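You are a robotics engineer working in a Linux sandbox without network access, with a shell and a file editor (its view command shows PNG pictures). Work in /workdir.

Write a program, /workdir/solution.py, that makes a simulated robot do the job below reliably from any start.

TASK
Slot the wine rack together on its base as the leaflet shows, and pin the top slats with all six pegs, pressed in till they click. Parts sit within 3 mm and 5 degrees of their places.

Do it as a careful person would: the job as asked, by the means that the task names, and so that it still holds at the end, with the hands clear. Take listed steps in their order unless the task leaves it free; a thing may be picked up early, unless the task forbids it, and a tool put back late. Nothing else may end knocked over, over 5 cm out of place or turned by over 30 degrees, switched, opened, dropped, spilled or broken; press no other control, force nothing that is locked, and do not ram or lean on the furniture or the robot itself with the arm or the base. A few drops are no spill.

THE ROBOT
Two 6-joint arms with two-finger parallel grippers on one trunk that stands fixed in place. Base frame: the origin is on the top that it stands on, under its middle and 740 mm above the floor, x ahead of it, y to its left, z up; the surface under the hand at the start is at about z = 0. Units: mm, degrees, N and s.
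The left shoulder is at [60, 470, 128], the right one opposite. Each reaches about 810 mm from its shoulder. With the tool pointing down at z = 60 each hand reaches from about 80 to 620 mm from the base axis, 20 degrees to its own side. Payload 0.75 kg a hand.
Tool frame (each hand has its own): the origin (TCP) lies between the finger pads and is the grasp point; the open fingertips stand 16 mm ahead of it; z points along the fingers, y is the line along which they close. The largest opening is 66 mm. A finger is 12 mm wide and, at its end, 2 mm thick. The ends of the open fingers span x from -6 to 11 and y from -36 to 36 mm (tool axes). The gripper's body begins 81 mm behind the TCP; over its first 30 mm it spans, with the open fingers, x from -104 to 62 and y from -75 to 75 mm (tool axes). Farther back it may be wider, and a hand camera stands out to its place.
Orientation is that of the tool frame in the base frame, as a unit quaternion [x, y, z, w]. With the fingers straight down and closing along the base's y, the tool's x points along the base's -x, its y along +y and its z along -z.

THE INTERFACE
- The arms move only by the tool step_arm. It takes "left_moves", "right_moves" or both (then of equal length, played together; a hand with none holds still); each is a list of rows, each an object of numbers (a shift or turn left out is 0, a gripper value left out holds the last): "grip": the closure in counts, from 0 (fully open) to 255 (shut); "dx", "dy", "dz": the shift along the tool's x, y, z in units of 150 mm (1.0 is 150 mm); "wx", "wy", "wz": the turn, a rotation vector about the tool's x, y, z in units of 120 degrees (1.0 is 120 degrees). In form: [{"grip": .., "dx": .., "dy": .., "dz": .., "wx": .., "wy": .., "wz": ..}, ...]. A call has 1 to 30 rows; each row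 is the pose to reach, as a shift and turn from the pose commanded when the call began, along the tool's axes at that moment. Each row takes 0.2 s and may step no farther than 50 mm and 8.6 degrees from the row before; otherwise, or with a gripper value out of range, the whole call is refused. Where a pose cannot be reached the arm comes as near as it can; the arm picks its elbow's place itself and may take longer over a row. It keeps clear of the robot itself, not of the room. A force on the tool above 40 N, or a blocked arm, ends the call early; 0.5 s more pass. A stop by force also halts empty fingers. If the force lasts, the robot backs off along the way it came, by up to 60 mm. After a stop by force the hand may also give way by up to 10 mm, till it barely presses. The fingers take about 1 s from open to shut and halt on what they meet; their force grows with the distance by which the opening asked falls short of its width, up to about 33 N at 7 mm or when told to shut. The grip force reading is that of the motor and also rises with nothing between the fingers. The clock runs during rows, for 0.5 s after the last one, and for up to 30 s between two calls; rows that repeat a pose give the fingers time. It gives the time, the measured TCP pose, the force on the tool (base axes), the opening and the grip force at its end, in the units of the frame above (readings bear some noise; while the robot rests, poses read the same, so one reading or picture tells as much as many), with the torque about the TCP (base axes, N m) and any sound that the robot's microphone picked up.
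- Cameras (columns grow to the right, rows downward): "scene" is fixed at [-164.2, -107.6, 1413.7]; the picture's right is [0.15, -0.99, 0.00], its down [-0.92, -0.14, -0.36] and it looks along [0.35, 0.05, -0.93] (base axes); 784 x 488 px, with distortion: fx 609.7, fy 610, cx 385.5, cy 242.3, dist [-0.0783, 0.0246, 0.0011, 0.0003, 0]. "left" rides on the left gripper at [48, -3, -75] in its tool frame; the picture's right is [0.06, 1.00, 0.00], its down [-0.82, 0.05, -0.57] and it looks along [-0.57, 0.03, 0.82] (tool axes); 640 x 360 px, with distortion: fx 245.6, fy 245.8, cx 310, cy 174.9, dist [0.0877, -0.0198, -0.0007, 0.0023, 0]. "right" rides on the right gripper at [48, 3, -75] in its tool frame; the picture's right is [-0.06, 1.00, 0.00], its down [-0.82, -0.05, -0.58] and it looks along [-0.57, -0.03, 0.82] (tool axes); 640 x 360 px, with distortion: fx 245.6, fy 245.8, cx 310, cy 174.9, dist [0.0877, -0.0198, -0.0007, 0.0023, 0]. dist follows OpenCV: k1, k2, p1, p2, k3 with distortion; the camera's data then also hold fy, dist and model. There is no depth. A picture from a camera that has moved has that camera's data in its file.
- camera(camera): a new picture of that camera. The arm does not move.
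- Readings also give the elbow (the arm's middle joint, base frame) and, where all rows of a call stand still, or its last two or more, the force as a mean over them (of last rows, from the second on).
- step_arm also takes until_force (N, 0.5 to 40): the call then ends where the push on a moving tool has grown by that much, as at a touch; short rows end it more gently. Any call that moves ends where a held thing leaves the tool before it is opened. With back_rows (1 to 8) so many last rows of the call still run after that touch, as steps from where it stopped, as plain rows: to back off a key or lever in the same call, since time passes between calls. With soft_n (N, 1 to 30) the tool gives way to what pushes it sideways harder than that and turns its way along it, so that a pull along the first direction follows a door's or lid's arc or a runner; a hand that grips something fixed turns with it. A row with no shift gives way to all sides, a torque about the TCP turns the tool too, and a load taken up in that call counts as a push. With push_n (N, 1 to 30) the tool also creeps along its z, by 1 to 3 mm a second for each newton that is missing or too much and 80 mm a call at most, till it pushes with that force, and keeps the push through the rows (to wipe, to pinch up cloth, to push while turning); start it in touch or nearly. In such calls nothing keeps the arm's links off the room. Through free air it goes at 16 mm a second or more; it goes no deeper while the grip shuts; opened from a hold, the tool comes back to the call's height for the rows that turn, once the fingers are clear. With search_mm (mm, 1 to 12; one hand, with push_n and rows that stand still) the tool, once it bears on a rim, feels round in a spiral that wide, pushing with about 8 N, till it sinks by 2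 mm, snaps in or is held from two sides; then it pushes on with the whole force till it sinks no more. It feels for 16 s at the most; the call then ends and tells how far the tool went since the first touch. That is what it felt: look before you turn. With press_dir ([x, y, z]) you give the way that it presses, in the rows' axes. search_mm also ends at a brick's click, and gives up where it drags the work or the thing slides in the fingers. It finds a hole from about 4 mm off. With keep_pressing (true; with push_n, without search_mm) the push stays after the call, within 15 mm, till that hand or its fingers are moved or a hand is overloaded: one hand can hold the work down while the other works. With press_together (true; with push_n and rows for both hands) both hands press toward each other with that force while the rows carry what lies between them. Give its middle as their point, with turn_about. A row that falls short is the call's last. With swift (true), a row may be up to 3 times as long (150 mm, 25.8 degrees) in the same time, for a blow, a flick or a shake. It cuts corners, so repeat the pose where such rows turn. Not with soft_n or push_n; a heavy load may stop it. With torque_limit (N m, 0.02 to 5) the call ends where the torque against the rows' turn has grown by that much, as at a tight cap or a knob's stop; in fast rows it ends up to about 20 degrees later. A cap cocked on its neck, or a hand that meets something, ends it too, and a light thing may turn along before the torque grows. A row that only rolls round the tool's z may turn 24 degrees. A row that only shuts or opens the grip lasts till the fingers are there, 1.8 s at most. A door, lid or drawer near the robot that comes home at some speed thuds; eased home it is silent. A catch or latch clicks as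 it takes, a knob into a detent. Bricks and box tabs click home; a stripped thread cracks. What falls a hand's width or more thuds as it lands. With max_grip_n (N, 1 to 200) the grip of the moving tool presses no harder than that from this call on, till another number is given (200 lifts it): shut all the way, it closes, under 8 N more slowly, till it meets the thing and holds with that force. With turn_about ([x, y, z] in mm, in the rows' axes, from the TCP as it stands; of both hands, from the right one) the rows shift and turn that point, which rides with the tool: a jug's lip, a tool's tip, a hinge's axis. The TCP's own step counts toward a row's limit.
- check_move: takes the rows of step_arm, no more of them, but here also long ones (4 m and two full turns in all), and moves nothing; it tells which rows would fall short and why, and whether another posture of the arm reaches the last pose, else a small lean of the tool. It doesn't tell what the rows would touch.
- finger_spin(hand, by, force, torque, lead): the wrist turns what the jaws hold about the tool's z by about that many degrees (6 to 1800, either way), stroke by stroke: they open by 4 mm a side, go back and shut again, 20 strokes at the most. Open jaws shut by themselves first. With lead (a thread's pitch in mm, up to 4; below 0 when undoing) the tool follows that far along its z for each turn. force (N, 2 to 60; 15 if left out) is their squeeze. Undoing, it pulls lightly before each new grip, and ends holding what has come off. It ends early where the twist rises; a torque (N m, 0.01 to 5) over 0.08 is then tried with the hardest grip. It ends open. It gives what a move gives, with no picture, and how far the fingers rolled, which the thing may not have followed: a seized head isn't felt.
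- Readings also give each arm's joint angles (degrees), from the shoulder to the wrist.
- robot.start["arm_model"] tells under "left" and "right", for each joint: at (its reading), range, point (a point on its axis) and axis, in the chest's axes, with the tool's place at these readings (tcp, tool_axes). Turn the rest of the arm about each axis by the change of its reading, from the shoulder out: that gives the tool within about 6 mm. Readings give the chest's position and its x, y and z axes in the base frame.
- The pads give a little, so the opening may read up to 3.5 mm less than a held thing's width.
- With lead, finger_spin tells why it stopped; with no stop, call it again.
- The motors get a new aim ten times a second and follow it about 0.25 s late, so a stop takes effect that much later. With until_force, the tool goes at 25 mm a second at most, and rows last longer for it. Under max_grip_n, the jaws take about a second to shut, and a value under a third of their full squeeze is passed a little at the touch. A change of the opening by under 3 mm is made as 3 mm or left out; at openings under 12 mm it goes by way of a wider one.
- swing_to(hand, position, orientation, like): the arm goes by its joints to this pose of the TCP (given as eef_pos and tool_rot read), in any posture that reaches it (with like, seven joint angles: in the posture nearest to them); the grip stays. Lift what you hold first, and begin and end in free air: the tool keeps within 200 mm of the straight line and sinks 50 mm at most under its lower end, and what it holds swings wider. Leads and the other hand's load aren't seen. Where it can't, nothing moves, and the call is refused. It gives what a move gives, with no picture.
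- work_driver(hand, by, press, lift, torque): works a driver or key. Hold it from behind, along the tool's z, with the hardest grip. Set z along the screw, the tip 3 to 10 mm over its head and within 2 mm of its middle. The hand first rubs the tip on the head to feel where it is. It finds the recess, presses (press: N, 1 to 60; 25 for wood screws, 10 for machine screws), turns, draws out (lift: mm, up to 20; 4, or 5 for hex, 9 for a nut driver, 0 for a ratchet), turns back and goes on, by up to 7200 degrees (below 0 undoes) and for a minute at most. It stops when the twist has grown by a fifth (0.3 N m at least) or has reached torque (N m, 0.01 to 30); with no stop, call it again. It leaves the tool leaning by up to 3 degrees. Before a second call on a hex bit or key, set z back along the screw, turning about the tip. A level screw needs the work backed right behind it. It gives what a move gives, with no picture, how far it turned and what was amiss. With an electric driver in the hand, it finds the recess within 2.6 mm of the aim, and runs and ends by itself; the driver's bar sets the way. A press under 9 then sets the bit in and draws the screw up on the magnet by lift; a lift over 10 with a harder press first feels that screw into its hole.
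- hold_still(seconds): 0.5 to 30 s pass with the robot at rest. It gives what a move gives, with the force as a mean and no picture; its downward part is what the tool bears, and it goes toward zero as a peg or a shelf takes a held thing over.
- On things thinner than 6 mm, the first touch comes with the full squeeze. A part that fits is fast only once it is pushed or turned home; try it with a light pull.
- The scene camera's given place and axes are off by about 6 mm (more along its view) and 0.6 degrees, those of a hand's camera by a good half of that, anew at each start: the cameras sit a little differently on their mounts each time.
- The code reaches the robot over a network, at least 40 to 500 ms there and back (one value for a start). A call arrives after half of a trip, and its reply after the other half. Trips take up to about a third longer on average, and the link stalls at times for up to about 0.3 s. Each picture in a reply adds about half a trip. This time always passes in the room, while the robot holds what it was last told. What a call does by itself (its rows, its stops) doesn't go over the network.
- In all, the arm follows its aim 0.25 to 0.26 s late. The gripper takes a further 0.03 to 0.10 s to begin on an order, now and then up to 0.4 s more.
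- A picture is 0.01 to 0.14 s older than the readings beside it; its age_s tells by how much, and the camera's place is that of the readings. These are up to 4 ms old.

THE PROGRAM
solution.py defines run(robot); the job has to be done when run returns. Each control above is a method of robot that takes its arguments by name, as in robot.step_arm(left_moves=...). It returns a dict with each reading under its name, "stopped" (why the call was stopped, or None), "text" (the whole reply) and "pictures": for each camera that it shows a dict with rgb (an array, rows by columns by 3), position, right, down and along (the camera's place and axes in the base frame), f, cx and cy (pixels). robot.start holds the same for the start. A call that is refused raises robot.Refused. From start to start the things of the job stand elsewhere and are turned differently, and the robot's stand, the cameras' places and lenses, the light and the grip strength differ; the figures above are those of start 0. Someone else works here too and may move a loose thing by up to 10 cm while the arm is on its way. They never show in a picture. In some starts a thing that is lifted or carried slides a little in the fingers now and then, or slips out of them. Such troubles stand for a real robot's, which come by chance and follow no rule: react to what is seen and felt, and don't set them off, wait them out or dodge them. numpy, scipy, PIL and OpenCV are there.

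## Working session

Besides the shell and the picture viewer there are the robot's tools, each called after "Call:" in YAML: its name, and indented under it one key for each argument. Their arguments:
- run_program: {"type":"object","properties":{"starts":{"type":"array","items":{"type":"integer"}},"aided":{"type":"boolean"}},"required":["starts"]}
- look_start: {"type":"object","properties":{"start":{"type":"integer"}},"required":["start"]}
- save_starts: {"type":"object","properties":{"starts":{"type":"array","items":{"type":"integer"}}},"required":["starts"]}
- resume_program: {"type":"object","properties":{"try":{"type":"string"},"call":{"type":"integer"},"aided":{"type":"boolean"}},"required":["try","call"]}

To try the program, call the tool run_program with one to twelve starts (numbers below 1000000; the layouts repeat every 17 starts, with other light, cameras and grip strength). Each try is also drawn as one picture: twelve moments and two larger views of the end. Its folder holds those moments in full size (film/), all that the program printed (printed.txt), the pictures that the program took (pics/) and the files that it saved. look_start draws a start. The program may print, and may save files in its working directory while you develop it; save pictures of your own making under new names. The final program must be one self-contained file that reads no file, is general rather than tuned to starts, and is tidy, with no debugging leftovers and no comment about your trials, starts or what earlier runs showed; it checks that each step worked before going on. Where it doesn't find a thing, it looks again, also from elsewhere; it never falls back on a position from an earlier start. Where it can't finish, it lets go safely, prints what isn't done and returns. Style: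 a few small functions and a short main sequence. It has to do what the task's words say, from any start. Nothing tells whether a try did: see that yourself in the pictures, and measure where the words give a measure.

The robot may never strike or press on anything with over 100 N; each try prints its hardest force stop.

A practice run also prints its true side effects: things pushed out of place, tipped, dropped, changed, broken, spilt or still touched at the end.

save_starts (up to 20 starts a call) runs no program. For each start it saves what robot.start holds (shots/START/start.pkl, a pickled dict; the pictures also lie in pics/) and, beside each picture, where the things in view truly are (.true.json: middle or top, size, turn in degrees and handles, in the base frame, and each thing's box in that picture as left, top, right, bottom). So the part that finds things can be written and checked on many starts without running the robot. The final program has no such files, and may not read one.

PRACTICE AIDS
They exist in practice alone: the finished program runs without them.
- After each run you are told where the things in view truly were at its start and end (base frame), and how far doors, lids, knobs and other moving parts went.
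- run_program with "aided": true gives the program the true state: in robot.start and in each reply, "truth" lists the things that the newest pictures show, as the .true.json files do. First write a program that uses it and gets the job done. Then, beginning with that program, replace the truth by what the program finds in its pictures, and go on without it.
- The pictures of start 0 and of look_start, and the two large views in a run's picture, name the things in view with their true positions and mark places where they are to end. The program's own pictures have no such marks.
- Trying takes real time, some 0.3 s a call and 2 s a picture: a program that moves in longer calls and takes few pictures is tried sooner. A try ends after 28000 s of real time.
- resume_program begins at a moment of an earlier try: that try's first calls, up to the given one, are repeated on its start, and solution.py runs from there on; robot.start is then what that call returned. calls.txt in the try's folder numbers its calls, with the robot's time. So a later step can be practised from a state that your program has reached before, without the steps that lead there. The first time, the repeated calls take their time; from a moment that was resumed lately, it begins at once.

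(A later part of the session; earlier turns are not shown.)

```bash
cd /workdir; cat src/f_plan.py
```

```text
# ---------------------------------------------------------------- keeping clear

def cloud(hull, spacing):
    """Points spread over the skin of a convex solid."""
    corners = hull.corners
    points = (corners + np.linspace(0, 1, 41)[:, None, None, None] * (corners[:, None] - corners)).reshape(-1, 3)
    points = points[hull.distance(points) > -1]
    return np.vstack([corners, points[np.unique(np.round(points / spacing), axis=0, return_index=True)[1]]])


FINGER_CLOUDS = [cloud(hull, 11) for hull in FINGERS]
HAND_CLOUDS = [cloud(hull, 14) for frame, hull in LINKS if frame == 5]
ARM_CLOUDS = [(frame, cloud(hull, 32)) for frame, hull in LINKS if 1 < frame < 5]
TABLE = [(box_hull((-60, -900, -300), (900, 900, -3)), np.eye(4))]
FIXTURES = [(box_hull(low, high), np.eye(4)) for low, high in (
    ((815, -900, 0), (900, 900, 900)), ((-300, 780, 0), (900, 900, 900)), ((-300, -900, 0), (900, -780, 900)),
    ((-300, -50, 0), (48, 50, 900)), ((-300, -200, 250), (0, 200, 900)))] + [
    (round_hull([(radius, 0), (radius, height)]), shift(60, y))
    for y in (470, -470) for radius, height in ((108, 12), (68, 78), (52, 160))]


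def hand(tools, opening):
    """The pieces of a hand at these poses, fingers first, each as points, poses and extra room wanted."""
    fingers = [(points, tools @ shift(0, side * opening / 2), 0) for points, side in zip(FINGER_CLOUDS, (1, -1))]
    return fingers + [(points, tools, 3) for points in HAND_CLOUDS]


def bodies(arm, q, opening, load=None):
    """The moving pieces of an arm in these postures. Its load may slide down in the fingers."""
    F = arm.frames(q)
    out = hand(F[5], opening) + [(points, F[frame], 10) for frame, points in ARM_CLOUDS]
    return out + [(load.kind.points, shift(0, 0, -slide) @ F[5] @ arm.grip, -slide / 4) for slide in (0, 36) if load]


class Room:
    """Posed solids to keep clear of."""

    def __init__(self, solids):
        self.solids = [solid for solid, _ in solids]
        self.into = inverse(np.array([T @ solid.T for solid, T in solids]))
        self.low, self.high = (np.array([[getattr(s, end)] for s in self.solids]) for end in ('low', 'high'))

    def gaps(self, pieces, enough=25.0):
        """How near the pieces come to anything, for each of their poses."""
        gap = np.full(len(pieces[0][1]), enough)
        for points, poses, extra in pieces:
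            middle = (points.min(0) + points.max(0)) / 2
            local = (poses @ np.r_[middle, 1] @ np.swapaxes(self.into, 1, 2))[..., :3]
            rough = norm(local - np.clip(local, self.low, self.high)) - norm(points - middle).max() - extra
            for k in np.flatnonzero((rough < gap).any(1)):
                near = np.flatnonzero((rough[k] < gap) & (gap > 0))
                A = self.into[k] @ poses[near]
                exact = self.solids[k].distance(points @ np.swapaxes(A[:, :3, :3], 1, 2) + A[:, None, :3, 3])
                gap[near] = np.minimum(gap[near], exact.min(1) - extra)
        return gap


OWN_FOOT = Room([(round_hull([(r, -128), (r, top)]), np.eye(4)) for r, top in ((123, -35), (53, 48))])
LEVERS = np.array([10, 10, 8, 4, 5, 2.5])


def allowed(q, opening):
    """The robot keeps a hand away from the foot of its arm, and goes by its readings in that."""
    return OWN_FOOT.gaps(hand(chain(q)[5], opening), 1.0) > 0


def between(a, b, step=10.0):
    return np.linspace(a, b, 2 + int(norm((b - a) * LEVERS) / step))


def stopovers(arm, ends, spread, random, count=150):
    """Random postures above both ends of a way and in between."""
    far = random.uniform(0, 1, (count, 1, 1))
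    moves = far * (random.normal(0, 45 * spread, (count, 2, 3)) + [0, 0, 220])
    backed = arm.frames(ends)[5] @ shift(0, 0, -100 * far[..., 0] * random.uniform(0, 1, (count, 2)))
    above = arm.solve(shift(*np.moveaxis(moves, -1, 0)) @ backed)
    first, last = np.where(np.isnan(above), ends, above).swapaxes(0, 1)
    q = (first + random.uniform(-0.1, 1.1, (3, count, 1)) * (last - first)).reshape(-1, 6)
    q = np.vstack([*above, q + spread * random.normal([0, -12, -8, 0, 0, 0], [6, 14, 14, 8, 12, 15], q.shape)])
    return q[np.all((q > LOWEST) & (q < HIGHEST), 1)]


def shortest_way(nodes, passable):
    """Indices that lead from node 0 to node 1, trying each link only when it is wanted."""
    lengths, checked = norm((nodes[:, None] - nodes) * LEVERS) + 1, set()
    lengths[lengths > np.sort(lengths, 1)[:, :20].max(1, keepdims=True)] = np.inf
    for _ in range(150):
        before, way = dijkstra(lengths, directed=False, indices=1, return_predecessors=True)[1], [0]
        while before[way[-1]] >= 0:
            way.append(before[way[-1]])
        blocked = [link for link in zip(way, way[1:]) if link not in checked and not passable(*nodes[list(link)])]
        checked.update(zip(way, way[1:]))
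        if not blocked:
            return way[:len(way) * (len(way) > 1)]
        for a, b in blocked:
            lengths[a, b] = lengths[b, a] = np.inf


def route(arm, goal, room, shunned=None):
    """Postures that lead the arm to the goal clear of the room, and its load clear of what is shunned."""
    random, ends = np.random.default_rng(0), np.array([arm.q, goal])

    def gaps(q):
        pieces = bodies(arm, q, arm.width, arm.load)
        return np.minimum(room.gaps(pieces), shunned.gaps(pieces[-1:]) if shunned else np.inf)

    def clear(q):
        away = norm((q[:, None] - ends) * LEVERS)
        wanted = np.minimum(0.7 * np.maximum(end_gaps, 0) + 0.06 * away, end_gaps + 0.4 * away).min(1).clip(max=21) - 1
        return (gaps(q) >= wanted) & (allowed(q, arm.width) | (away.min(1) < 25))

    def passable(a, b):
        return clear(between(a, b)).all()

    if np.isnan(goal).any():
        raise NoWay('out of reach of the %s arm' % arm.name)
    end_gaps = gaps(ends)
    if end_gaps[1] < -2:
        raise NoWay('no room for the %s arm' % arm.name)
    if passable(*ends):
        return ends
    for spread in (0.7, 1.0, 1.5, 2.0):
        q = stopovers(arm, ends, spread, random)
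        nodes = np.vstack([ends, q[clear(q)]])
        way = shortest_way(nodes, passable)
        if way:
            short = [0]
            while short[-1] < len(way) - 1:
                short.append(next(k for k in range(len(way) - 1, short[-1], -1)
                                  if k == short[-1] + 1 or passable(nodes[way[short[-1]]], nodes[way[k]])))
            return nodes[way][short]
    raise NoWay('no way for the %s arm' % arm.name)


# ---------------------------------------------------------------- choosing grasps

HOVER = 55.0


def backed_off(tool):
    """Where the empty hand comes from and goes back to."""
    return tool @ shift(12 * tool[..., 2, 0], 0, 12 * tool[..., 2, 2] - 38)


def lifted(tool):
    return shift(0, 0, HOVER) @ tool


def over_table(tools):
    """The tool poses, raised where the fingertips would meet the table."""
    tips = tools[..., 2, :] @ np.array([(x, y, 16, 1) for x in TIP_X + TIP_WIDTH / 2 * np.array([-1, 1])
                                        for y in (-10, 10)]).T
    return shift(0, 0, np.maximum(1 - tips.min(-1), 0)) @ tools


def clears_table(tools, openings):
    return (tools[:, 2, 2] < 0.1) & (Room(TABLE).gaps(hand(over_table(tools), openings), 3.0) > 2.5)


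class Holds:
    """Ways to hold one kind of part. Each family gives the fingertips' poses in the part's frame, the part's
    thickness there, the opening, the cost, and whether the hold is too rough for anything but moving the part."""

    def __init__(self, kind, *families):
        tools = np.vstack([family[0] for family in families]) @ shift(-TIP_X, 0, -16)
        columns = np.hstack([np.broadcast_arrays(*family[1:]) for family in families])
        room, pieces = Room([(solid, np.eye(4)) for solid in kind.solids]), hand(tools, columns[1])
        free = (room.gaps(pieces[:2]) > 0.6) & (room.gaps(pieces[2:]) > 3)
        self.tools, self.rough = tools[free], columns[3, free] > 0
        self.thickness, self.openings, self.costs = columns[:3, free]

    def suit(self, T):
        """Tells which holds keep the hand off the table for a part at T."""
        return clears_table(T @ self.tools, self.openings)


def face_holds(kind, offsets):
    """Rails and boards are held well down their faces; where it is tight, nearer to the top and opened less."""
    x, lean, spin, way = combinations(offsets, np.arange(-60, 61, 10.0), (0, 180), range(3))
    depth, reach, opening, cost = np.array([(30, 16, 28, 0), (17, 16, 28, 1), (12, 11, 23, 3)])[way].T
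    tips = pointing(x, 0, kind.high[2] - depth, 0, lean, spin) @ shift(0, 0, reach)
    return tips, 15, opening, (lean / 40) ** 2 + (x / 40) ** 2 + cost, False


def ear_holds(kind, notch_at):
    """One that lies flat is held by a corner, with one finger in the notch next to it."""
    end, lean, spin = combinations((-1, 1), np.arange(15, 61, 5.0), (0, 180))
    ear, (y, z) = kind.high[0] - notch_at - 8, TIP_WIDTH / 2 * np.array([f(np.radians(lean)) for f in (np.cos, np.sin)])
    tips = turn('x', -90) @ pointing(end * (kind.high[0] - ear / 2), y - 7, z - 6, -90, lean, spin)
    sides = [turn('z', a) @ T for a in (0, 180) for T in [np.eye(4), kind.flip][:1 + (kind in REVERSIBLE)]]
    return np.vstack([T @ tips for T in sides]), ear, ear + 8, np.tile((lean / 40) ** 2, len(sides)) + 6, True


def slat_holds():
    x, lean, spin = combinations((-112, -90, -60, -30, 0, 30, 60, 90, 112), np.arange(-60, 61, 10.0), (0, 180))
    tips = pointing(x, 0, 2 + TIP_WIDTH / 2 * np.abs(np.sin(np.radians(lean))), 0, lean, spin)
    return tips, 40, 49, (lean / 40) ** 2 + (x / 40) ** 2, np.abs(x) > 60


def peg_holds():
    """Pegs are held by the head. Held askew, by the shaft or end to end, one can only be brought nearer."""
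    ways = [(32.5, skew, 28, abs(skew) / 10) for skew in range(-20, 21, 10)]
    ways += [(15, skew, 22 + abs(skew) / 4, 2 + (skew / 30) ** 2) for skew in range(-60, 61, 10)]
    ways += [(19.5, skew, 50, 3 + abs(abs(skew) - 90) / 5) for skew in (-80, -70, 70, 80, 90)]
    way, back, lean, spin = combinations(range(len(ways)), (0, 180), np.arange(0, 56, 5.0), (0, 180))
    along, skew, opening, cost = np.array(ways)[way].T
    x, _, z = apply(PEG.rest, along[:, None] * [0, 0, 1]).T
    beyond = (z - 1.5 - TIP_WIDTH / 2 * np.sin(np.radians(lean))) / np.cos(np.radians(lean))
    tips = pointing(x, 0, z, 180 + skew + back, lean, spin) @ shift(0, 0, beyond)
    rough = (cost > 0) | (back > 0) | (lean < 10)
    return inverse(PEG.rest) @ tips, 16, opening, ((lean - 30 * ~rough) / 40) ** 2 + cost, rough


HOLDS = {RAIL: Holds(RAIL, face_holds(RAIL, (-84, 0, 84)), ear_holds(RAIL, HALF_SPAN)),
         **{kind: Holds(kind, face_holds(kind, (-30, 0, 30)), ear_holds(kind, RAIL_GAP)) for kind in (NOTCHED, DRILLED)},
         SLAT: Holds(SLAT, slat_holds()), PEG: Holds(PEG, peg_holds())}


def rate(arm, tools, openings, room=None):
    """How awkward it is to come to each of these tool poses; infinite where it cannot be done."""
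    shape, tools = tools.shape[:-2], tools.reshape(-1, 4, 4)
    q = arm.solve(np.array([tools, shift(0, 0, 14) @ tools, lifted(tools), backed_off(tools)]))
    cost = (6 / (np.minimum(q - LOWEST, HIGHEST - q).min(0) + 3)).sum(1) + np.ptp(q, axis=0).max(1) / 30
    able = np.ptp(q, axis=0).max(1) < 35
    if room and able.any():
        q, opening = q[:, able].reshape(-1, 6), np.tile(np.broadcast_to(openings, shape).ravel()[able], 4)
        gap = (room.gaps(bodies(arm, q, opening), 8.0) * allowed(q, opening)).reshape(4, -1).min(0)
        cost[able] += np.where(gap > 2.5, 2 / np.maximum(gap - 2, 0.5), np.inf)
    return np.where(able, cost, np.inf).reshape(shape)


def rate_holds(arm, kind, poses, room, chosen):
    """For each pose of a part and each hold, what it costs; holds not chosen are left infinite."""
    holds = HOLDS[kind]
    costs = np.full((len(poses), len(holds.costs)), np.inf)
    costs[:, chosen] = rate(arm, poses[:, None] @ holds.tools[chosen], holds.openings[chosen], room)
    return costs + holds.costs / 2
```

```bash
cd /workdir; cat src/g_rack.py src/h_robot.py
```

```text
# ---------------------------------------------------------------- the rack

def board_slots(z):
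    return shift(np.array([-HALF_SPAN, HALF_SPAN]), 0, z) @ turn('z', 90)


RAIL_ROWS, SLAT_ROWS = np.array([-RAIL_GAP, RAIL_GAP]), np.array([-SLAT_PITCH, 0, SLAT_PITCH])
STAGES = [(kind, list(slots)) for kind, slots in (
    (RAIL, shift(0, RAIL_ROWS, 20)), (NOTCHED, board_slots(60)), (RAIL, shift(0, RAIL_ROWS, 120)),
    (DRILLED, board_slots(160)), (SLAT, shift(0, SLAT_ROWS, 233)),
    (PEG, shift(*combinations((-HALF_SPAN, HALF_SPAN), SLAT_ROWS), 219)))]
PEG_PROUD, PEG_TOP = 14.0, np.array([0, 0, 38.0])
OVER_RACK = box_hull((-85, -75, 0), (85, 75, 900))


def joints(xs, ys, z):
    return np.stack(combinations(xs, ys, [z]), 1)


# Where each kind of part bears on what lies under it, and where it bears the next ones.
ENDS = (-HALF_SPAN, HALF_SPAN)
FEET = {RAIL: joints(ENDS, 0, 8), NOTCHED: joints(RAIL_ROWS, 0, 8), DRILLED: joints(RAIL_ROWS, 0, 8),
        SLAT: joints(ENDS, 0, 0), PEG: joints(0, 0, 26)}
SEATS = {BASE: joints(ENDS, RAIL_ROWS, 28), RAIL: joints(ENDS, 0, 48), NOTCHED: joints(RAIL_ROWS, 0, 68),
         DRILLED: joints(SLAT_ROWS, 0, 73), SLAT: joints(ENDS, 0, 12)}


def fitted_slot(scene, kind, slot):
    """The pose of a slot, going by where the parts under it truly are."""
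    T = scene.base.T @ slot
    seats = np.vstack([apply(part.T, SEATS[part.kind]) for part in scene.rack() if part.kind in SEATS])
    seats = apply(inverse(T), seats)
    off = np.array([min(seats - foot, key=norm) for foot in FEET[kind]])
    off *= norm(off)[:, None] < 5
    skew = (off[-1, 1] - off[0, 1]) / (np.ptp(FEET[kind][:, 0]) + 1e-9)
    return T @ shift(*off.mean(0)) @ turn('z', np.degrees(skew))


def misfit(scene, part, slot):
    """How far the part's feet are from their seats, along the slot's axes."""
    feet = apply(inverse(fitted_slot(scene, part.kind, slot)) @ part.T, FEET[part.kind])
    return np.abs(feet[np.argsort(feet[:, 0])] - FEET[part.kind]).max(0)


def turned_about(kind, T):
    """The poses in which a part of this kind is let go in the slot T."""
    if kind is PEG:
        return T @ shift(0, 0, PEG_PROUD) @ turn('z', np.arange(0, 360, 15.0))
    return T @ turn('z', np.array([0, 180.0]))


class Carry:
    """A plan to take a part with one hold and to let it go at a pose."""

    def __init__(self, cost, arm, part, hold, goal, slot=None):
        self.cost, self.arm, self.part, self.goal, self.slot = cost, arm, part, goal, slot
        holds = HOLDS[part.kind]
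        self.tool, self.thickness, self.opening = holds.tools[hold], holds.thickness[hold], holds.openings[hold]


def cheapest(plans):
    return min((plan for plan in plans if plan and plan.cost < np.inf), key=lambda plan: plan.cost, default=None)


def rate_picks(scene, part, solids, rough=False):
    """For each arm and hold, what it costs to take the part; holds like those that have failed cost more."""
    holds = HOLDS[part.kind]
    chosen = (~holds.rough | rough) & holds.suit(part.T)
    costs = {arm: rate_holds(arm, part.kind, part.T[None], scene.room(arm, solids), chosen)[0] for arm in scene.arms}
    for arm, tool in part.failed_holds:
        costs[arm] += 2 * (norm(untwist(inverse(tool) @ holds.tools)) < 22)
    return costs


def rate_slot(scene, kind, slot, solids):
    """For each arm and hold, the cost of the best way to put a part into this slot, and its pose then."""
    poses, out = turned_about(kind, scene.base.T @ slot), {}
    for arm in scene.arms:
        costs = rate_holds(arm, kind, poses, scene.room(arm, solids), ~HOLDS[kind].rough)
        out[arm] = costs.min(0), poses[costs.argmin(0)]
    return out


def plan_carry(scene, parts, slots):
    """The easiest way to get one of the parts into one of the slots, or else to where that is easier."""
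    kind, solids, plans = parts[0].kind, scene.solids(), []
    places = [rate_slot(scene, kind, slot, solids) for slot in slots]
    for part in parts:
        for arm, pick in rate_picks(scene, part, scene.solids([part])).items():
            for slot, (place, poses) in zip(slots, (rated[arm] for rated in places)):
                hold = np.argmin(pick + place)
                plans.append(Carry(pick[hold] + place[hold], arm, part, hold, poses[hold], slot))
    best = cheapest(plans)
    if best and best.cost < 9:
        return best
    return cheapest([best] + [plan_relay(scene, part, places, scene.solids([part])) for part in parts])


def rests(kind):
    """The ways to set a part down, best first. A drilled board that lay flat can only be stood on its end."""
    upright = [kind.rest, kind.rest @ kind.flip][:1 + (kind in REVERSIBLE)]
    return upright + [kind.lying(turn('y', angle)) for angle in (90, -90) if kind is DRILLED]


def free_spots(scene, kind, rest, solids):
    """Poses on the table that have room for a part, and how crowded they are."""
    x, y, heading = scene.random.uniform((110, -420, 0), (560, 420, 360), (6000, 3)).T
    spots = shift(x, y) @ turn('z', heading) @ rest
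    gaps = Room(FIXTURES + solids).gaps([(kind.points[::3], spots, 0)], 40.0)
    return spots[gaps > 12], 20 / gaps[gaps > 12]


def plan_aside(scene, arm):
    """Where the arm can best set down what it holds."""
    for rest in rests(arm.load.kind) + [arm.load.kind.lying(shift(*-arm.load.T[:3, 3]) @ arm.load.T)]:
        if clears_table(rest @ inverse(arm.grip)[None], arm.width + 10):
            spots, crowding = free_spots(scene, arm.load.kind, rest, scene.solids())
            tools = over_table(spots @ inverse(arm.grip))
            costs = crowding + norm(tools[:, :3, 3] - arm.pose()[:3, 3]) / 200
            best = np.argsort(costs + rate(arm, tools, 0))[:400]
            costs = costs[best] + rate(arm, tools[best], arm.width + 10, scene.room(arm, scene.solids()))
            if costs.min(initial=np.inf) < np.inf:
                return spots[best[np.argmin(costs)]]
    raise NoWay('no room to set the %s down' % arm.load.kind.name)


def plan_relay(scene, part, places, later):
    """A move to a spot on the table from which, amid the later solids, the part can go to one of the places."""
    holds, plans = HOLDS[part.kind], []
    picks = rate_picks(scene, part, scene.solids([part]), rough=True)
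    for rest in rests(part.kind):
        onward = {arm: np.min([rated[arm][0] for rated in places], 0) for arm in scene.arms}
        if part.kind is DRILLED and rest[2, 2] < 0.7:
            if abs(part.T[2, 1]) < 0.5:
                break
            onward = dict.fromkeys(scene.arms, np.where(holds.suit(rest) & ~holds.rough, holds.costs, np.inf))
        first = {arm: np.where(holds.suit(rest), cost, np.inf) for arm, cost in picks.items()}
        if min(cost.min() for cost in first.values()) < np.inf:
            plans.append(best_spot(scene, part, rest, first, onward, later))
    return cheapest(plans)


def best_spot(scene, part, rest, first, onward, later):
    """The move to the spot that best suits one of the first holds and one of the onward ones."""
    kind, others = part.kind, scene.solids([part])
    spots, crowding = free_spots(scene, kind, rest, others + later)

    def leg(costs, poses, solids):
        best = {arm: (cost <= np.sort(cost)[5]) & (cost < np.inf) for arm, cost in costs.items()}
        return np.array([cost + rate_holds(arm, kind, poses, solids and scene.room(arm, solids), best[arm])
                         for arm, cost in costs.items()])

    def total(chosen, now, then):
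        rest_of_way = leg(onward, kind.righted(spots[chosen]), then).min((0, 2)) + crowding[chosen]
        return leg(first, spots[chosen], now) + rest_of_way[:, None]

    for batch in np.array_split(np.argsort(total(slice(None), None, None).min((0, 2)))[:720], 6):
        costs = total(batch, others, later)
        if costs.min(initial=np.inf) < np.inf:
            arm, spot, hold = np.unravel_index(np.argmin(costs), costs.shape)
            return Carry(0.7 * costs.min() + 4, scene.arms[arm], part, hold, spots[batch[spot]])


def fingertip_ways():
    """Poses of the shut hand whose lowest point is at the origin."""
    tools = pointing(0, 0, 0, *combinations(np.arange(0, 360, 15.0), np.arange(0, 71, 10.0), (0, 90, 180, 270)))
    corners = joints((TIP_X - TIP_WIDTH / 2, TIP_X + TIP_WIDTH / 2), (-2, 2), 16) @ np.swapaxes(tools[:, :3, :3], 1, 2)
    lowest = corners[..., 2:] < corners[..., 2:].min(1, keepdims=True) + 0.3
    tools[:, :3, 3] = -(corners * lowest).sum(1) / lowest.sum(1)
    return tools


def plan_touch(scene, points, part):
    """The arm and the way in which its shut fingertips best get to all these points, the first clear of the part."""
    ways = fingertip_ways()
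    tools = shift(*points.T[..., None]) @ ways
    costs = np.array([np.maximum(rate(arm, tools[0], 0, scene.room(arm, scene.solids())),
                                 rate(arm, tools[1:], 0, scene.room(arm, scene.solids([part]))).max(0))
                      + 8 * (1 + ways[:, 2, 2]) for arm in scene.arms])
    if costs.min() == np.inf:
        raise NoWay('the %s cannot be touched' % part.kind.name)
    arm, way = np.unravel_index(np.argmin(costs), costs.shape)
    return scene.arms[arm], ways[way]


def pushes(scene, part, count=1500):
    """Random pushes on the sides of a part: the fingertips' paths, and about where the part would then be."""
    E, random = part.kind.edges, scene.random
    points, normals = apply(part.T, np.r_[E[:, :3], E[:, :3]]), np.r_[E[:, 6:9], E[:, 9:12]] @ part.T[:3, :3].T
    bottom = points[:, 2].min()
    k = random.choice(np.flatnonzero((np.abs(normals[:, 2]) < 0.7) & (points[:, 2] < bottom + 5)), count)
    at, length = np.c_[points[k, :2], np.full(count, bottom + 4)], random.uniform(20, 90, count)
    way = turn('z', np.degrees(np.arctan2(-normals[k, 1], -normals[k, 0])) + random.uniform(-20, 20, count))[:, :3, 0]
    lever = at - part.middle()
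    angle = np.degrees(length * np.cross(lever, way)[:, 2] / (norm(lever) ** 2 + points[:, :2].var(0).sum()))
    paths = at[:, None] + way[:, None] * np.c_[np.full(count, -10), length / 2, length][..., None]
    goals = shift(*paths[:, 2].T) @ turn('z', angle * random.uniform(0.5, 1, count)) @ shift(*-at.T) @ part.T
    return paths[np.abs(angle) < 40], goals[np.abs(angle) < 40]


def plan_push(scene, part):
    """A push that leaves the part easier to take: the arm, its first and last pose, and the part's pose then."""
    (paths, goals), kind = pushes(scene, part), part.kind
    solids = scene.solids([other for other in scene.parts if other is part or other.kind is PEG])
    room, poses = Room(FIXTURES + solids), np.r_[part.T[None], goals]
    gaps, fingers = room.gaps([(kind.points, poses, 0)]), room.gaps([(joints(0, 0, 25), shift(*paths[:, 0].T), 0)])
    free = np.flatnonzero((gaps[1:] > min(gaps[0] - 1, 3)) & (fingers > 20))[:150]
    costs = [rate_holds(arm, kind, goals[free], scene.room(arm, solids), HOLDS[kind].suit(part.T)) for arm in scene.arms]
    costs = np.min(costs, (0, 2), initial=20) - room.gaps([(kind.middle[None], goals[free], 0)], 120.0) / 20
    for k in free[np.argsort(costs)]:
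        with contextlib.suppress(NoWay):
            arm, way = plan_touch(scene, paths[k], part)
            return arm, shift(*paths[k, 0]) @ way, shift(*paths[k, 2]) @ way, goals[k]
    raise NoWay('the %s cannot be pushed free' % kind.name)


def plan_clearing(scene, part):
    """A move for a part that has fallen over or would be hard to get at once the rack has grown, else None."""
    order = [kind for kind, _ in STAGES]
    staying = [s for p in scene.known() if p.kind not in order[:order.index(part.kind) + 1] for s in p.solids()]
    slots = [T for kind, slots in STAGES if kind is part.kind for T in slots]
    height = slots[-1][2, 3] + part.kind.high[2]
    later = staying + [(box_hull((-135, -95, 0), (135, 95, height)), scene.base.T)]
    now, then = (min(cost.min() for cost in rate_picks(scene, part, solids, True).values()) for solids in (staying, later))
    if then > now + 1 or part.fallen():
        return plan_relay(scene, part, [rate_slot(scene, part.kind, T, staying) for T in slots], later)


# ---------------------------------------------------------------- moving and looking

def efforts(postures):
    """For each step of a path, the share of the longest row that it takes."""
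    T = chain(postures)[5]
    steps = untwist(inverse(T[:-1]) @ T[1:])
    return np.maximum(norm(steps[:, :3]) / 49, norm(steps[:, 3:]) / 8.4)


def resample(values, marks, wanted):
    return np.array([np.interp(wanted, marks, column) for column in values.T]).T


def spread_rows(paths, pace):
    """Equally many postures along each path, closer together at both ends."""
    paths = [np.vstack([between(a, b, 4.0) for a, b in zip(path, path[1:])]) for path in paths]
    marks = [np.r_[0, np.cumsum(efforts(path) + 1e-6)] for path in paths]
    counts = np.arange(1, int(max(mark[-1] for mark in marks) / pace) + 4)
    progress = np.cumsum(np.minimum(np.minimum(counts, counts[::-1]), 3))
    return [resample(path, mark, mark[-1] * progress / progress[-1]) for path, mark in zip(paths, marks)]


class Rig:
    """The robot, driven by the true geometry that the scene holds."""

    def __init__(self, robot):
        self.robot, self.scene, self.last_sight = robot, Scene(robot.start), {}
        self.arms = self.scene.arms

    def call(self, control, **arguments):
        try:
            reply = getattr(self.robot, control)(**arguments)
        except self.robot.Refused as refusal:
            raise Trouble(str(refusal))
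        for arm in self.arms:
            arm.read(reply)
            if arm.load and arm.load.T is not None:
                arm.load.T = arm.pose() @ arm.grip
        return reply

    def swing(self, arm, command):
        """Goes to a posture by its joints; this also makes sure of what the arm is commanded to."""
        T = arm.as_read(command)
        self.call('swing_to', hand=arm.name, position=T[:3, 3].tolist(),
                  orientation=Rotation.from_matrix(T[:3, :3]).as_quat().tolist(), like=list(arm.angles))
        arm.command = command

    def play(self, commands):
        """Sends joint commands as rows; gives the last reply."""
        paths = {arm: np.vstack([arm.command, rows]) for arm, rows in commands.items()}
        pieces = np.ceil(np.max([efforts(path) for path in paths.values()], 0) + 1e-6).astype(int)
        wanted = np.concatenate([k + np.arange(1, n + 1) / n for k, n in enumerate(pieces)])
        for chunk in np.array_split(wanted, 1 + len(wanted) // 21):
            moves = {}
            for arm, path in paths.items():
                rows = resample(path, np.arange(len(path)), chunk)
                steps = untwist(inverse(arm.as_read(arm.command)) @ arm.as_read(rows)) / np.repeat([150, 120], 3)
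                moves[arm.name + '_moves'] = [dict(zip(('dx', 'dy', 'dz', 'wx', 'wy', 'wz'), s)) for s in steps.tolist()]
                arm.command = rows[-1]
            reply = self.call('step_arm', **moves)
            if reply['stopped'] or 'out of reach' in reply['text']:
                for arm in paths:
                    arm.command = arm.q if reply['stopped'] else arm.q + lag(arm.q, 0)
                raise Trouble('the arm was stopped: %s' % (reply['stopped'] or 'out of reach'))
        return reply

    def glide(self, paths, pace=0.7, free=True):
        """Takes arms along paths of postures. What is left over in free air is made up for from then on."""
        rows = spread_rows([np.vstack([arm.q, path]) for arm, path in paths.items()], pace)
        reply = self.play({arm: arm.commands_for(postures) for arm, postures in zip(paths, rows)})
        for arm, postures in zip(paths, rows):
            arm.bias = np.clip(0.85 * arm.bias + 0.4 * free * np.abs(arm.ways) * (arm.q - postures[-1]), -0.4, 0.4)
        return reply

    def travel(self, arm, posture):
        """Goes to a posture. A peg is carried round the rack if it can be, as it would be lost in there."""
        scene = self.scene
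        room = scene.room(arm, scene.solids(), scene.other(arm).q)
        if arm.load and arm.load.kind is PEG:
            with contextlib.suppress(NoWay):
                return self.glide({arm: route(arm, posture, room, Room([(OVER_RACK, scene.base.T)]))[1:]})
        return self.glide({arm: route(arm, posture, room)[1:]})

    def park(self, arm):
        if np.abs(arm.q - arm.parked()).max() > 3:
            self.travel(arm, arm.parked())

    def make_room(self, arm, postures):
        """Parks the other arm if it is in the way of these postures."""
        other = self.scene.other(arm)
        if Room(other.solids(other.q)).gaps(bodies(arm, postures, OPEN)).min() < 25:
            self.park(other)

    def straight(self, arm, T, pace=0.2, free=True):
        """Takes the tool straight to T, or most of the way where T is just out of reach."""
        here = arm.pose()
        path = arm.solve(here @ twist(np.linspace(0, 1, 11)[1:, None] * untwist(inverse(here) @ T)))
        reached = np.argmax(np.r_[np.isnan(path).any(1), True])
        if reached < 5:
            raise NoWay('out of reach of the %s arm' % arm.name)
        return self.glide({arm: path[:reached]}, pace, free)

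    def settle(self, arm, T, within=0.7, free=True):
        """Brings the tool to T as exactly as the joints allow; height and turn matter less."""
        for _ in range(5):
            here = arm.pose()
            error = np.r_[here[:3, 3] - T[:3, 3], untwist(inverse(T) @ here)[3:]]
            if norm(error * [1, 1, 0.4, 0.6, 0.6, 0.6]) < within:
                break
            self.straight(arm, T, free=free)

    def wiggle(self, arm, T):
        """Circles about T, so that what bears on a chamfer slides in."""
        k = np.arange(18)
        radius = np.minimum(3, 1.5 * np.minimum(k + 1, k[::-1]))
        path = arm.solve(shift(radius * np.cos(k * np.pi / 4), radius * np.sin(k * np.pi / 4)) @ T)
        if not np.isnan(path).any():
            self.play({arm: arm.commands_for(path)})

    def bear_down(self, arm, T, force):
        """Makes the fingertips, at T, push straight down with this force."""
        above, q = arm.solve(shift(0, 0, np.array([10, 0])) @ T)
        ways = np.round(0.55 * np.clip((q - above) / NEGLIGIBLE, -1, 1))
        strain = joint_torques(q, HAND + 16, [0, 0, -force]) / STIFFNESS
        return self.play({arm: np.linspace(arm.command, q + lag(q, ways) - arm.bias + strain, 6)[1:]})

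    def open_to(self, arm, width):
        if abs(width - arm.width) > 1.5 or not width:
            counts = round(float(np.clip((OPEN - width) / 0.26, 0, 255))) if width else 255
            self.call('step_arm', **{arm.name + '_moves': [{'grip': counts}]})

    def pictures(self, *owners):
        sights = []
        for owner in owners:
            picture = self.call_camera(owner.name)
            sights.append(Sight(owner, picture, self.arms))
            self.last_sight[owner] = sights[-1]
            if self.scene.table_colour:
                sights[-1].classify(self.scene.table_colour[owner])
        return sights

    def call_camera(self, name):
        return self.robot.camera(camera=name)['pictures'][name]

    def look(self, *owners, doubtful=()):
        """Brings the scene up to date with new pictures."""
        traces = self.scene.follow(self.pictures(*owners), doubtful)
        for arm in self.arms:
            if arm.load and arm.load.T is not None:
                arm.grip = inverse(arm.pose()) @ arm.load.T
        return traces

    def watch(self, arm, point, distance, part=None, keep_out=()):
        """Brings this arm's camera to where it has a good view of the point, or of the part there."""
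        scene, other = self.scene, self.scene.other(arm)
        heading, lean, far, spin = combinations(np.arange(0, 360, 15.0), (25, 40, 52, 64, 76), (1, 1.25, 1.6), (0, 180))
        eyes = pointing(*point, heading, lean, spin) @ shift(0, 0, -distance * far) @ turn('y', 18)
        q = arm.solve(eyes @ shift(*-arm.mount[:3, 3]))
        able = np.flatnonzero(np.minimum(q - LOWEST, HIGHEST - q).min(1) > 4)
        room = scene.room(arm, scene.solids() + list(keep_out), other.q)
        able = able[(room.gaps(bodies(arm, q[able], OPEN), 30.0) >= 30) & allowed(q[able], OPEN)]
        crossing = norm(np.cross(unit(eyes[:, :3, 3] - point), unit(other.camera(other.q)[0][:3, 3] - point)))
        worth = (0.4 + crossing) / far * np.sin(np.radians(lean)) ** 0.3 - norm((q - arm.q) * LEVERS) / 5000
        if not part:
            worth -= hidden(point, eyes[:, :3, 3], scene.solids())
        able = able[np.argsort(-worth[able])][:24]
        if part:
            worth[able] *= [self.view_of(part, arm, q[k]) * far[k] + 1 for k in able]
        self.open_to(arm, OPEN)
        for k in able[np.argsort(-worth[able])][:4]:
            try:
                return self.glide({arm: route(arm, q[k], room)[1:]})
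            except NoWay:
                continue

    def view_of(self, part, arm, q):
        """How much of the part's edges the arm's camera would see from this posture."""
        sight = copy.copy(self.last_sight[arm])
        sight.q, sight.postures = q, [(a, q if a is arm else a.q) for a in self.arms]
        return agreement(self.scene.traces([sight], [part]))[1]
```

```bash
cd /workdir; cat src/i_job.py
```

```text
# ---------------------------------------------------------------- the steps of the job

# Places to look from, for the left arm: x, y, z, heading, lean and spin. The right arm mirrors them.
SURVEY = [(300, 260, 310, -40, 5, 0), (300, 210, 310, -50, 5, 0), (360, 290, 300, -90, 20, 0),
          (440, 230, 290, -10, 25, 0), (340, 340, 310, 0, 3, 0), (190, 250, 310, 0, -3, 0), (230, 220, 290, -140, 10, 0),
          (310, 420, 310, -90, 0, 0), (330, 450, 300, 70, 5, 0), (400, 300, 280, -25, 15, 172)]


def survey_posture(arm, place):
    return unchain(inverse(arm.shoulder) @ pointing(*np.multiply(place, [1, arm.side, 1, arm.side, 1, arm.side])))


def survey(rig):
    """Looks over the table from many sides, learns the arms' true geometry and finds the parts."""
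    scene = rig.scene
    sights = rig.pictures(scene.overview, *rig.arms)
    for arm in rig.arms:
        rig.swing(arm, survey_posture(arm, SURVEY[0]))
    for k, place in enumerate(SURVEY[1:]):
        rig.glide({arm: survey_posture(arm, place) for arm in rig.arms})
        sights += rig.pictures(*rig.arms, *[scene.overview] * (k in (4, 7)))
    rig.glide({arm: arm.parked() for arm in rig.arms})
    scene.learn_colours(sights)
    scene.find_base(sights)
    if scene.base.T is None:
        raise Trouble('the base was not found')
    scene.find(sights)
    scene.recalibrate_overview(sights)


def find_missing(rig):
    """Looks for the missing parts from ever more sides, first about where they were lost."""
    scene, sights = rig.scene, []
    unknown = [(box_hull((0, -700, 0), (800, 700, 80)), np.eye(4))]
    places = [part.last_seen.middle()[:2] for part in scene.missing() if part.last_seen][:2] * 2
    for place in [None] + places + [(350, 250), (350, -250), (520, -50), (170, 0), (250, 480), (300, -480)]:
        for arm in rig.arms:
            rig.park(arm)
        overview = rig.pictures(scene.overview)
        if place is not None:
            for arm in rig.arms:
                rig.watch(arm, np.r_[scene.random.normal(place, 25), 20], 280, keep_out=unknown)
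        sights = sights[-8:] + rig.pictures(*rig.arms)
        scene.find(overview + sights)
        if not scene.missing():
            return
    scene.phantoms = []


def gripping(arm):
    """Tells whether the fingers are as far apart as their load makes them."""
    return arm.width > 3 if arm.load.kind is PEG else -5 < arm.width - arm.thickness < 2


def check_hold(arm):
    if not gripping(arm):
        raise Trouble('the %s is not in the hand' % arm.load.kind.name)


def look_before_taking(rig, arm, part):
    scene = rig.scene
    before = {other: other.middle() for other in scene.known() if other is part or other.kind is not PEG}
    scene.slide([part], 1.0)
    rig.look(arm, scene.overview)
    if part.T is None and part.kind is PEG:
        scene.phantoms.append((PEG, part.last_seen.middle()))
    if any(other.T is None or norm(other.middle() - place) > 8 for other, place in before.items()):
        raise Trouble('something has been moved')


def fetch(rig, plan):
    """Takes the part and lifts it."""
    arm, part = plan.arm, plan.part
    rig.park(rig.scene.other(arm))
    rig.open_to(arm, plan.opening)
    rig.travel(arm, arm.solve(backed_off(part.T @ plan.tool)))
    look_before_taking(rig, arm, part)
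    tool = over_table(part.T @ plan.tool)
    rig.settle(arm, backed_off(tool), 2.0)
    rig.straight(arm, shift(0, 0, 0.5) @ tool, free=False)
    rig.settle(arm, tool, 1.2, free=False)
    rig.open_to(arm, 0)
    arm.load, arm.grip, arm.thickness, part.slot = part, inverse(arm.pose()) @ part.T, plan.thickness, None
    arm.grip[1, 3] -= apply(arm.grip, plan.tool[:3, 3])[1]
    check_hold(arm)
    rig.straight(arm, lifted(arm.pose()))
    check_hold(arm)


def look_at_load(rig, arm, *owners, doubt=1.0):
    """Measures how the part sits in the fingers."""
    check_hold(arm)
    turning = 4.0 if arm.load.kind is PEG else 1.0
    spread = np.r_[1.5, 0.6, 1.5, turning * np.array([0.5, 1.5, 0.5])]
    rig.scene.belief.loosen([arm.load], doubt * spread, arm.pose())
    rig.look(arm, *owners, doubtful=[arm.load] * (doubt > 0.5))


def let_go(rig, arm):
    arm.load = None
    rig.open_to(arm, min(arm.width + 9, OPEN))
    rig.straight(arm, backed_off(arm.pose()))


def bring(rig, arm, tool):
    """Carries the load to above this tool pose, and has the other arm watch it there."""
    part = arm.load
    height, distance = (30, 150) if part.kind is PEG else (HOVER, 240)
    rig.travel(arm, arm.solve(shift(0, 0, height) @ tool))
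    check_hold(arm)
    rig.watch(rig.scene.other(arm), part.middle() - [0, 0, 0.7 * height], distance, part,
              arm.solids(arm.solve(tool)) + arm.solids(arm.solve(backed_off(tool))))


def put_down(rig, arm, spot):
    """Sets the held part on the table."""
    part, tool = arm.load, over_table(spot @ inverse(arm.grip))
    if part.kind is PEG:
        rig.travel(arm, arm.solve(lifted(tool)))
    else:
        bring(rig, arm, tool)
        look_at_load(rig, arm, rig.scene.other(arm))
    check_hold(arm)
    tool = over_table(shift(0, 0, -0.7 * (part.kind is not PEG)) @ spot @ inverse(arm.grip))
    rig.settle(arm, shift(0, 0, 7) @ tool, 1.5)
    rig.straight(arm, tool, 0.06, free=False)
    rig.scene.set_down(part, spot, 4.0 if part.kind is PEG else 2.0)
    let_go(rig, arm)
    rig.look(arm, doubtful=[part])


def seat(rig, plan):
    """Lowers the held part into its slot while both cameras watch, and lets go once it is in."""
    scene, arm, part = rig.scene, plan.arm, plan.part
    other, in_slot = scene.other(arm), inverse(scene.base.T @ plan.slot) @ plan.goal
    entry, tolerance = (16.0, (3.5, 3.5, PEG_PROUD + 6)) if part.kind is PEG else (12.0, (2, 2, 2))

    def tool(height):
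        return shift(0, 0, height) @ fitted_slot(scene, part.kind, plan.slot) @ in_slot @ inverse(arm.grip)

    def is_in(doubt=1.0):
        look_at_load(rig, arm, other, doubt=doubt)
        return np.all(misfit(scene, part, plan.slot) < tolerance)

    def lower():
        if Room(scene.solids()).gaps(hand(np.array([tool(0), tool(entry)]), arm.width)).min() < -1:
            raise NoWay('the hand has no room at the rack')
        rig.settle(arm, tool(entry + 4), 1.5)
        if is_in(0.3):
            return True
        rig.settle(arm, tool(entry))
        rig.straight(arm, tool(-1.5), 0.06, free=False)
        if is_in():
            return True
        rig.wiggle(arm, tool(max(misfit(scene, part, plan.slot)[2] - PEG_PROUD * (part.kind is PEG) - 6, -1.5)))
        rig.straight(arm, tool(-1.5), 0.06, free=False)
        return is_in()

    bring(rig, arm, tool(0))
    for _ in range(3):
        if is_in() or lower():
            break
        rig.straight(arm, shift(0, 0, 20) @ arm.pose())
    else:
        raise Trouble('the %s does not go in' % part.kind.name)
    part.slot = plan.slot
    let_go(rig, arm)
    scene.belief.loosen([part], np.array([1, 1, 1.5, 1, 1, 0.5]), part.T)
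    rig.look(arm, other)
    if part.T is None or np.any(misfit(scene, part, plan.slot) > np.maximum(tolerance, (3, 3, 2))):
        raise Trouble('the %s has not stayed in its place' % part.kind.name)
    part.home = part.kind is not PEG


def carry_out(rig, plan):
    try:
        fetch(rig, plan)
        if plan.slot is None:
            put_down(rig, plan.arm, plan.goal)
        else:
            seat(rig, plan)
    except Trouble:
        plan.part.failed_holds.append((plan.arm, plan.tool))
        raise


def press(rig, peg):
    """Pushes a peg that stands in its hole down with the shut fingertips till it clicks."""
    scene = rig.scene
    arm, way = plan_touch(scene, apply(scene.base.T @ peg.slot, PEG_TOP + [[0, 0, 26], [0, 0, 12], [0, 0, 0]]), peg)
    other, clicked = scene.other(arm), False

    def tool(height):
        return shift(*apply(fitted_slot(scene, PEG, peg.slot), PEG_TOP) + [0, 0, height]) @ way

    rig.make_room(arm, arm.solve(np.array([tool(0), tool(40), backed_off(tool(20))])))
    rig.open_to(arm, 0)
    rig.travel(arm, arm.solve(tool(40)))
    rig.watch(other, peg.middle(), 170, peg, arm.solids(arm.solve(tool(0))))
    rig.look(other)
    if peg.T is None:
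        raise Trouble('the peg is gone')
    proud = misfit(scene, peg, peg.slot)[2]
    rig.settle(arm, tool(proud + 5), 1.0)
    for force in (12, 22, 25, 28, 31):
        height = np.clip((arm.pose() - tool(3.5))[2, 3], 0, min(proud, 10))
        clicked = 'snap' in rig.bear_down(arm, tool(height), force)['text']
        if clicked:
            rig.bear_down(arm, tool(0), 22)
            break
    rig.straight(arm, tool(40))
    peg.T = fitted_slot(scene, PEG, peg.slot) @ shift(0, 0, 0 if clicked else proud / 2)
    scene.belief.forget(peg, np.diag([0.1, 0.1, 1 if clicked else 25, 0.1, 0.1, 0]))
    peg.home = clicked
    rig.look(other, doubtful=[peg] * (not clicked))
    peg.home = clicked or peg.T is not None and misfit(scene, peg, peg.slot)[2] < 1
    if not peg.home:
        raise Trouble('the peg has not clicked')


def push_free(rig, part):
    """Pushes a part that no hand can get round to where there is more room."""
    scene = rig.scene
    arm, start, end, goal = plan_push(scene, part)
    rig.park(scene.other(arm))
    rig.open_to(arm, 0)
    rig.travel(arm, arm.solve(backed_off(start)))
    look_before_taking(rig, arm, part)
    rig.settle(arm, start, 2.0, free=False)
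    rig.straight(arm, end, 0.1, free=False)
    scene.set_down(part, goal, 8.0)
    rig.straight(arm, shift(*4 * unit(start[:3, 3] - end[:3, 3])) @ backed_off(end))
    rig.look(arm, scene.overview, doubtful=[part])


def withdraw(rig, arm):
    """Takes the hand out from among the parts, and up from whatever may stand unseen on the table."""
    with contextlib.suppress(NoWay):
        if Room(TABLE + rig.scene.solids()).gaps(bodies(arm, arm.q[None], arm.width, arm.load))[0] < 8:
            rig.straight(arm, (lifted if arm.load else backed_off)(arm.pose()))
    with contextlib.suppress(NoWay):
        if arm.pose()[2, 3] < 120:
            rig.travel(arm, arm.solve(shift(0, 0, 130 - arm.pose()[2, 3]) @ arm.pose()))
    rig.swing(arm, arm.command)


def recover(rig):
    """Gets both hands empty, parks them and looks at what has changed."""
    for arm in sorted(rig.arms, key=lambda arm: arm.load is not None):
        if arm.load and not gripping(arm):
            arm.load.lose()
            let_go(rig, arm)
        withdraw(rig, arm)
        if arm.load:
            put_down(rig, arm, plan_aside(rig.scene, arm))
        rig.park(arm)
    for arm in rig.arms:
        rig.park(arm)
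    rig.look(rig.scene.overview, *rig.arms)


def open_slots(scene):
    """The first kind of part that still has empty slots, and those slots."""
    for kind, slots in STAGES:
        free = [slot for slot in slots if not any(part.home and part.slot is slot for part in scene.parts)]
        if free:
            return kind, free
    return None, []


def clear_the_way(rig, seen):
    """Moves one of the parts that the growing rack would hide; tells whether there was one."""
    for part in rig.scene.loose():
        if part not in seen:
            seen.add(part)
            plan = part.slot is None and plan_clearing(rig.scene, part)
            if plan:
                carry_out(rig, plan)
                return True
    return False


def fill(rig, kind, slots):
    """Does one thing towards filling one of the slots."""
    parts = [part for part in rig.scene.loose() if part.kind is kind]
    standing = [part for part in parts if kind is PEG and part.slot is not None]
    if standing:
        return press(rig, standing[0])
    if not parts:
        find_missing(rig)
        raise Trouble('no %s was to be seen' % kind.name)
    plan = plan_carry(rig.scene, parts, slots)
    if plan:
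        carry_out(rig, plan)
    else:
        push_free(rig, rig.scene.random.choice(parts))


def build(rig):
    """Goes through the leaflet's steps; after any trouble it tidies up and looks again."""
    scene, sought, cleared, troubles, shaken = rig.scene, set(), {}, 0, False
    for _ in range(150):
        kind, slots = open_slots(scene)
        if not slots or troubles > 8:
            return
        try:
            if shaken:
                recover(rig)
            if not sought.issuperset(scene.missing()):
                find_missing(rig)
            shaken, sought = False, set(scene.missing())
            if kind is PEG or not clear_the_way(rig, cleared.setdefault(slots[0][2, 3], set())):
                fill(rig, kind, slots)
            if len(open_slots(scene)[1]) != len(slots):
                troubles = 0
        except Trouble as trouble:
            print('Trying again, as', trouble)
            troubles, shaken, cleared = troubles + 1, True, {}


def inspect(rig):
    """Looks the rack over from two sides, and notes which parts are truly in their places."""
    scene = rig.scene
    for arm in rig.arms:
        rig.watch(arm, apply(scene.base.T, np.array([0, 0, 200.0])), 280)
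    for part in scene.rack()[1:]:
        scene.belief.loosen([part], np.array([1, 1, 1.5, 0.3, 0.3, 0.3]), part.T)
    rig.look(*rig.arms)
    for part in scene.rack()[1:]:
        part.home &= misfit(scene, part, part.slot).max() < 3


def leave(rig):
    """Sets down whatever is still held and takes the hands away."""
    for _ in range(3):
        with contextlib.suppress(Trouble):
            return recover(rig)


def run(robot):
    rig = Rig(robot)
    try:
        survey(rig)
        build(rig)
        inspect(rig)
    except Trouble as trouble:
        print('Giving up, as', trouble)
    leave(rig)
    undone = [part.kind.name for part in rig.scene.parts if part.kind in HOLDS and not part.home]
    print('Not in place: ' + ', '.join(undone) if undone else 'The rack is built and pinned.')
```

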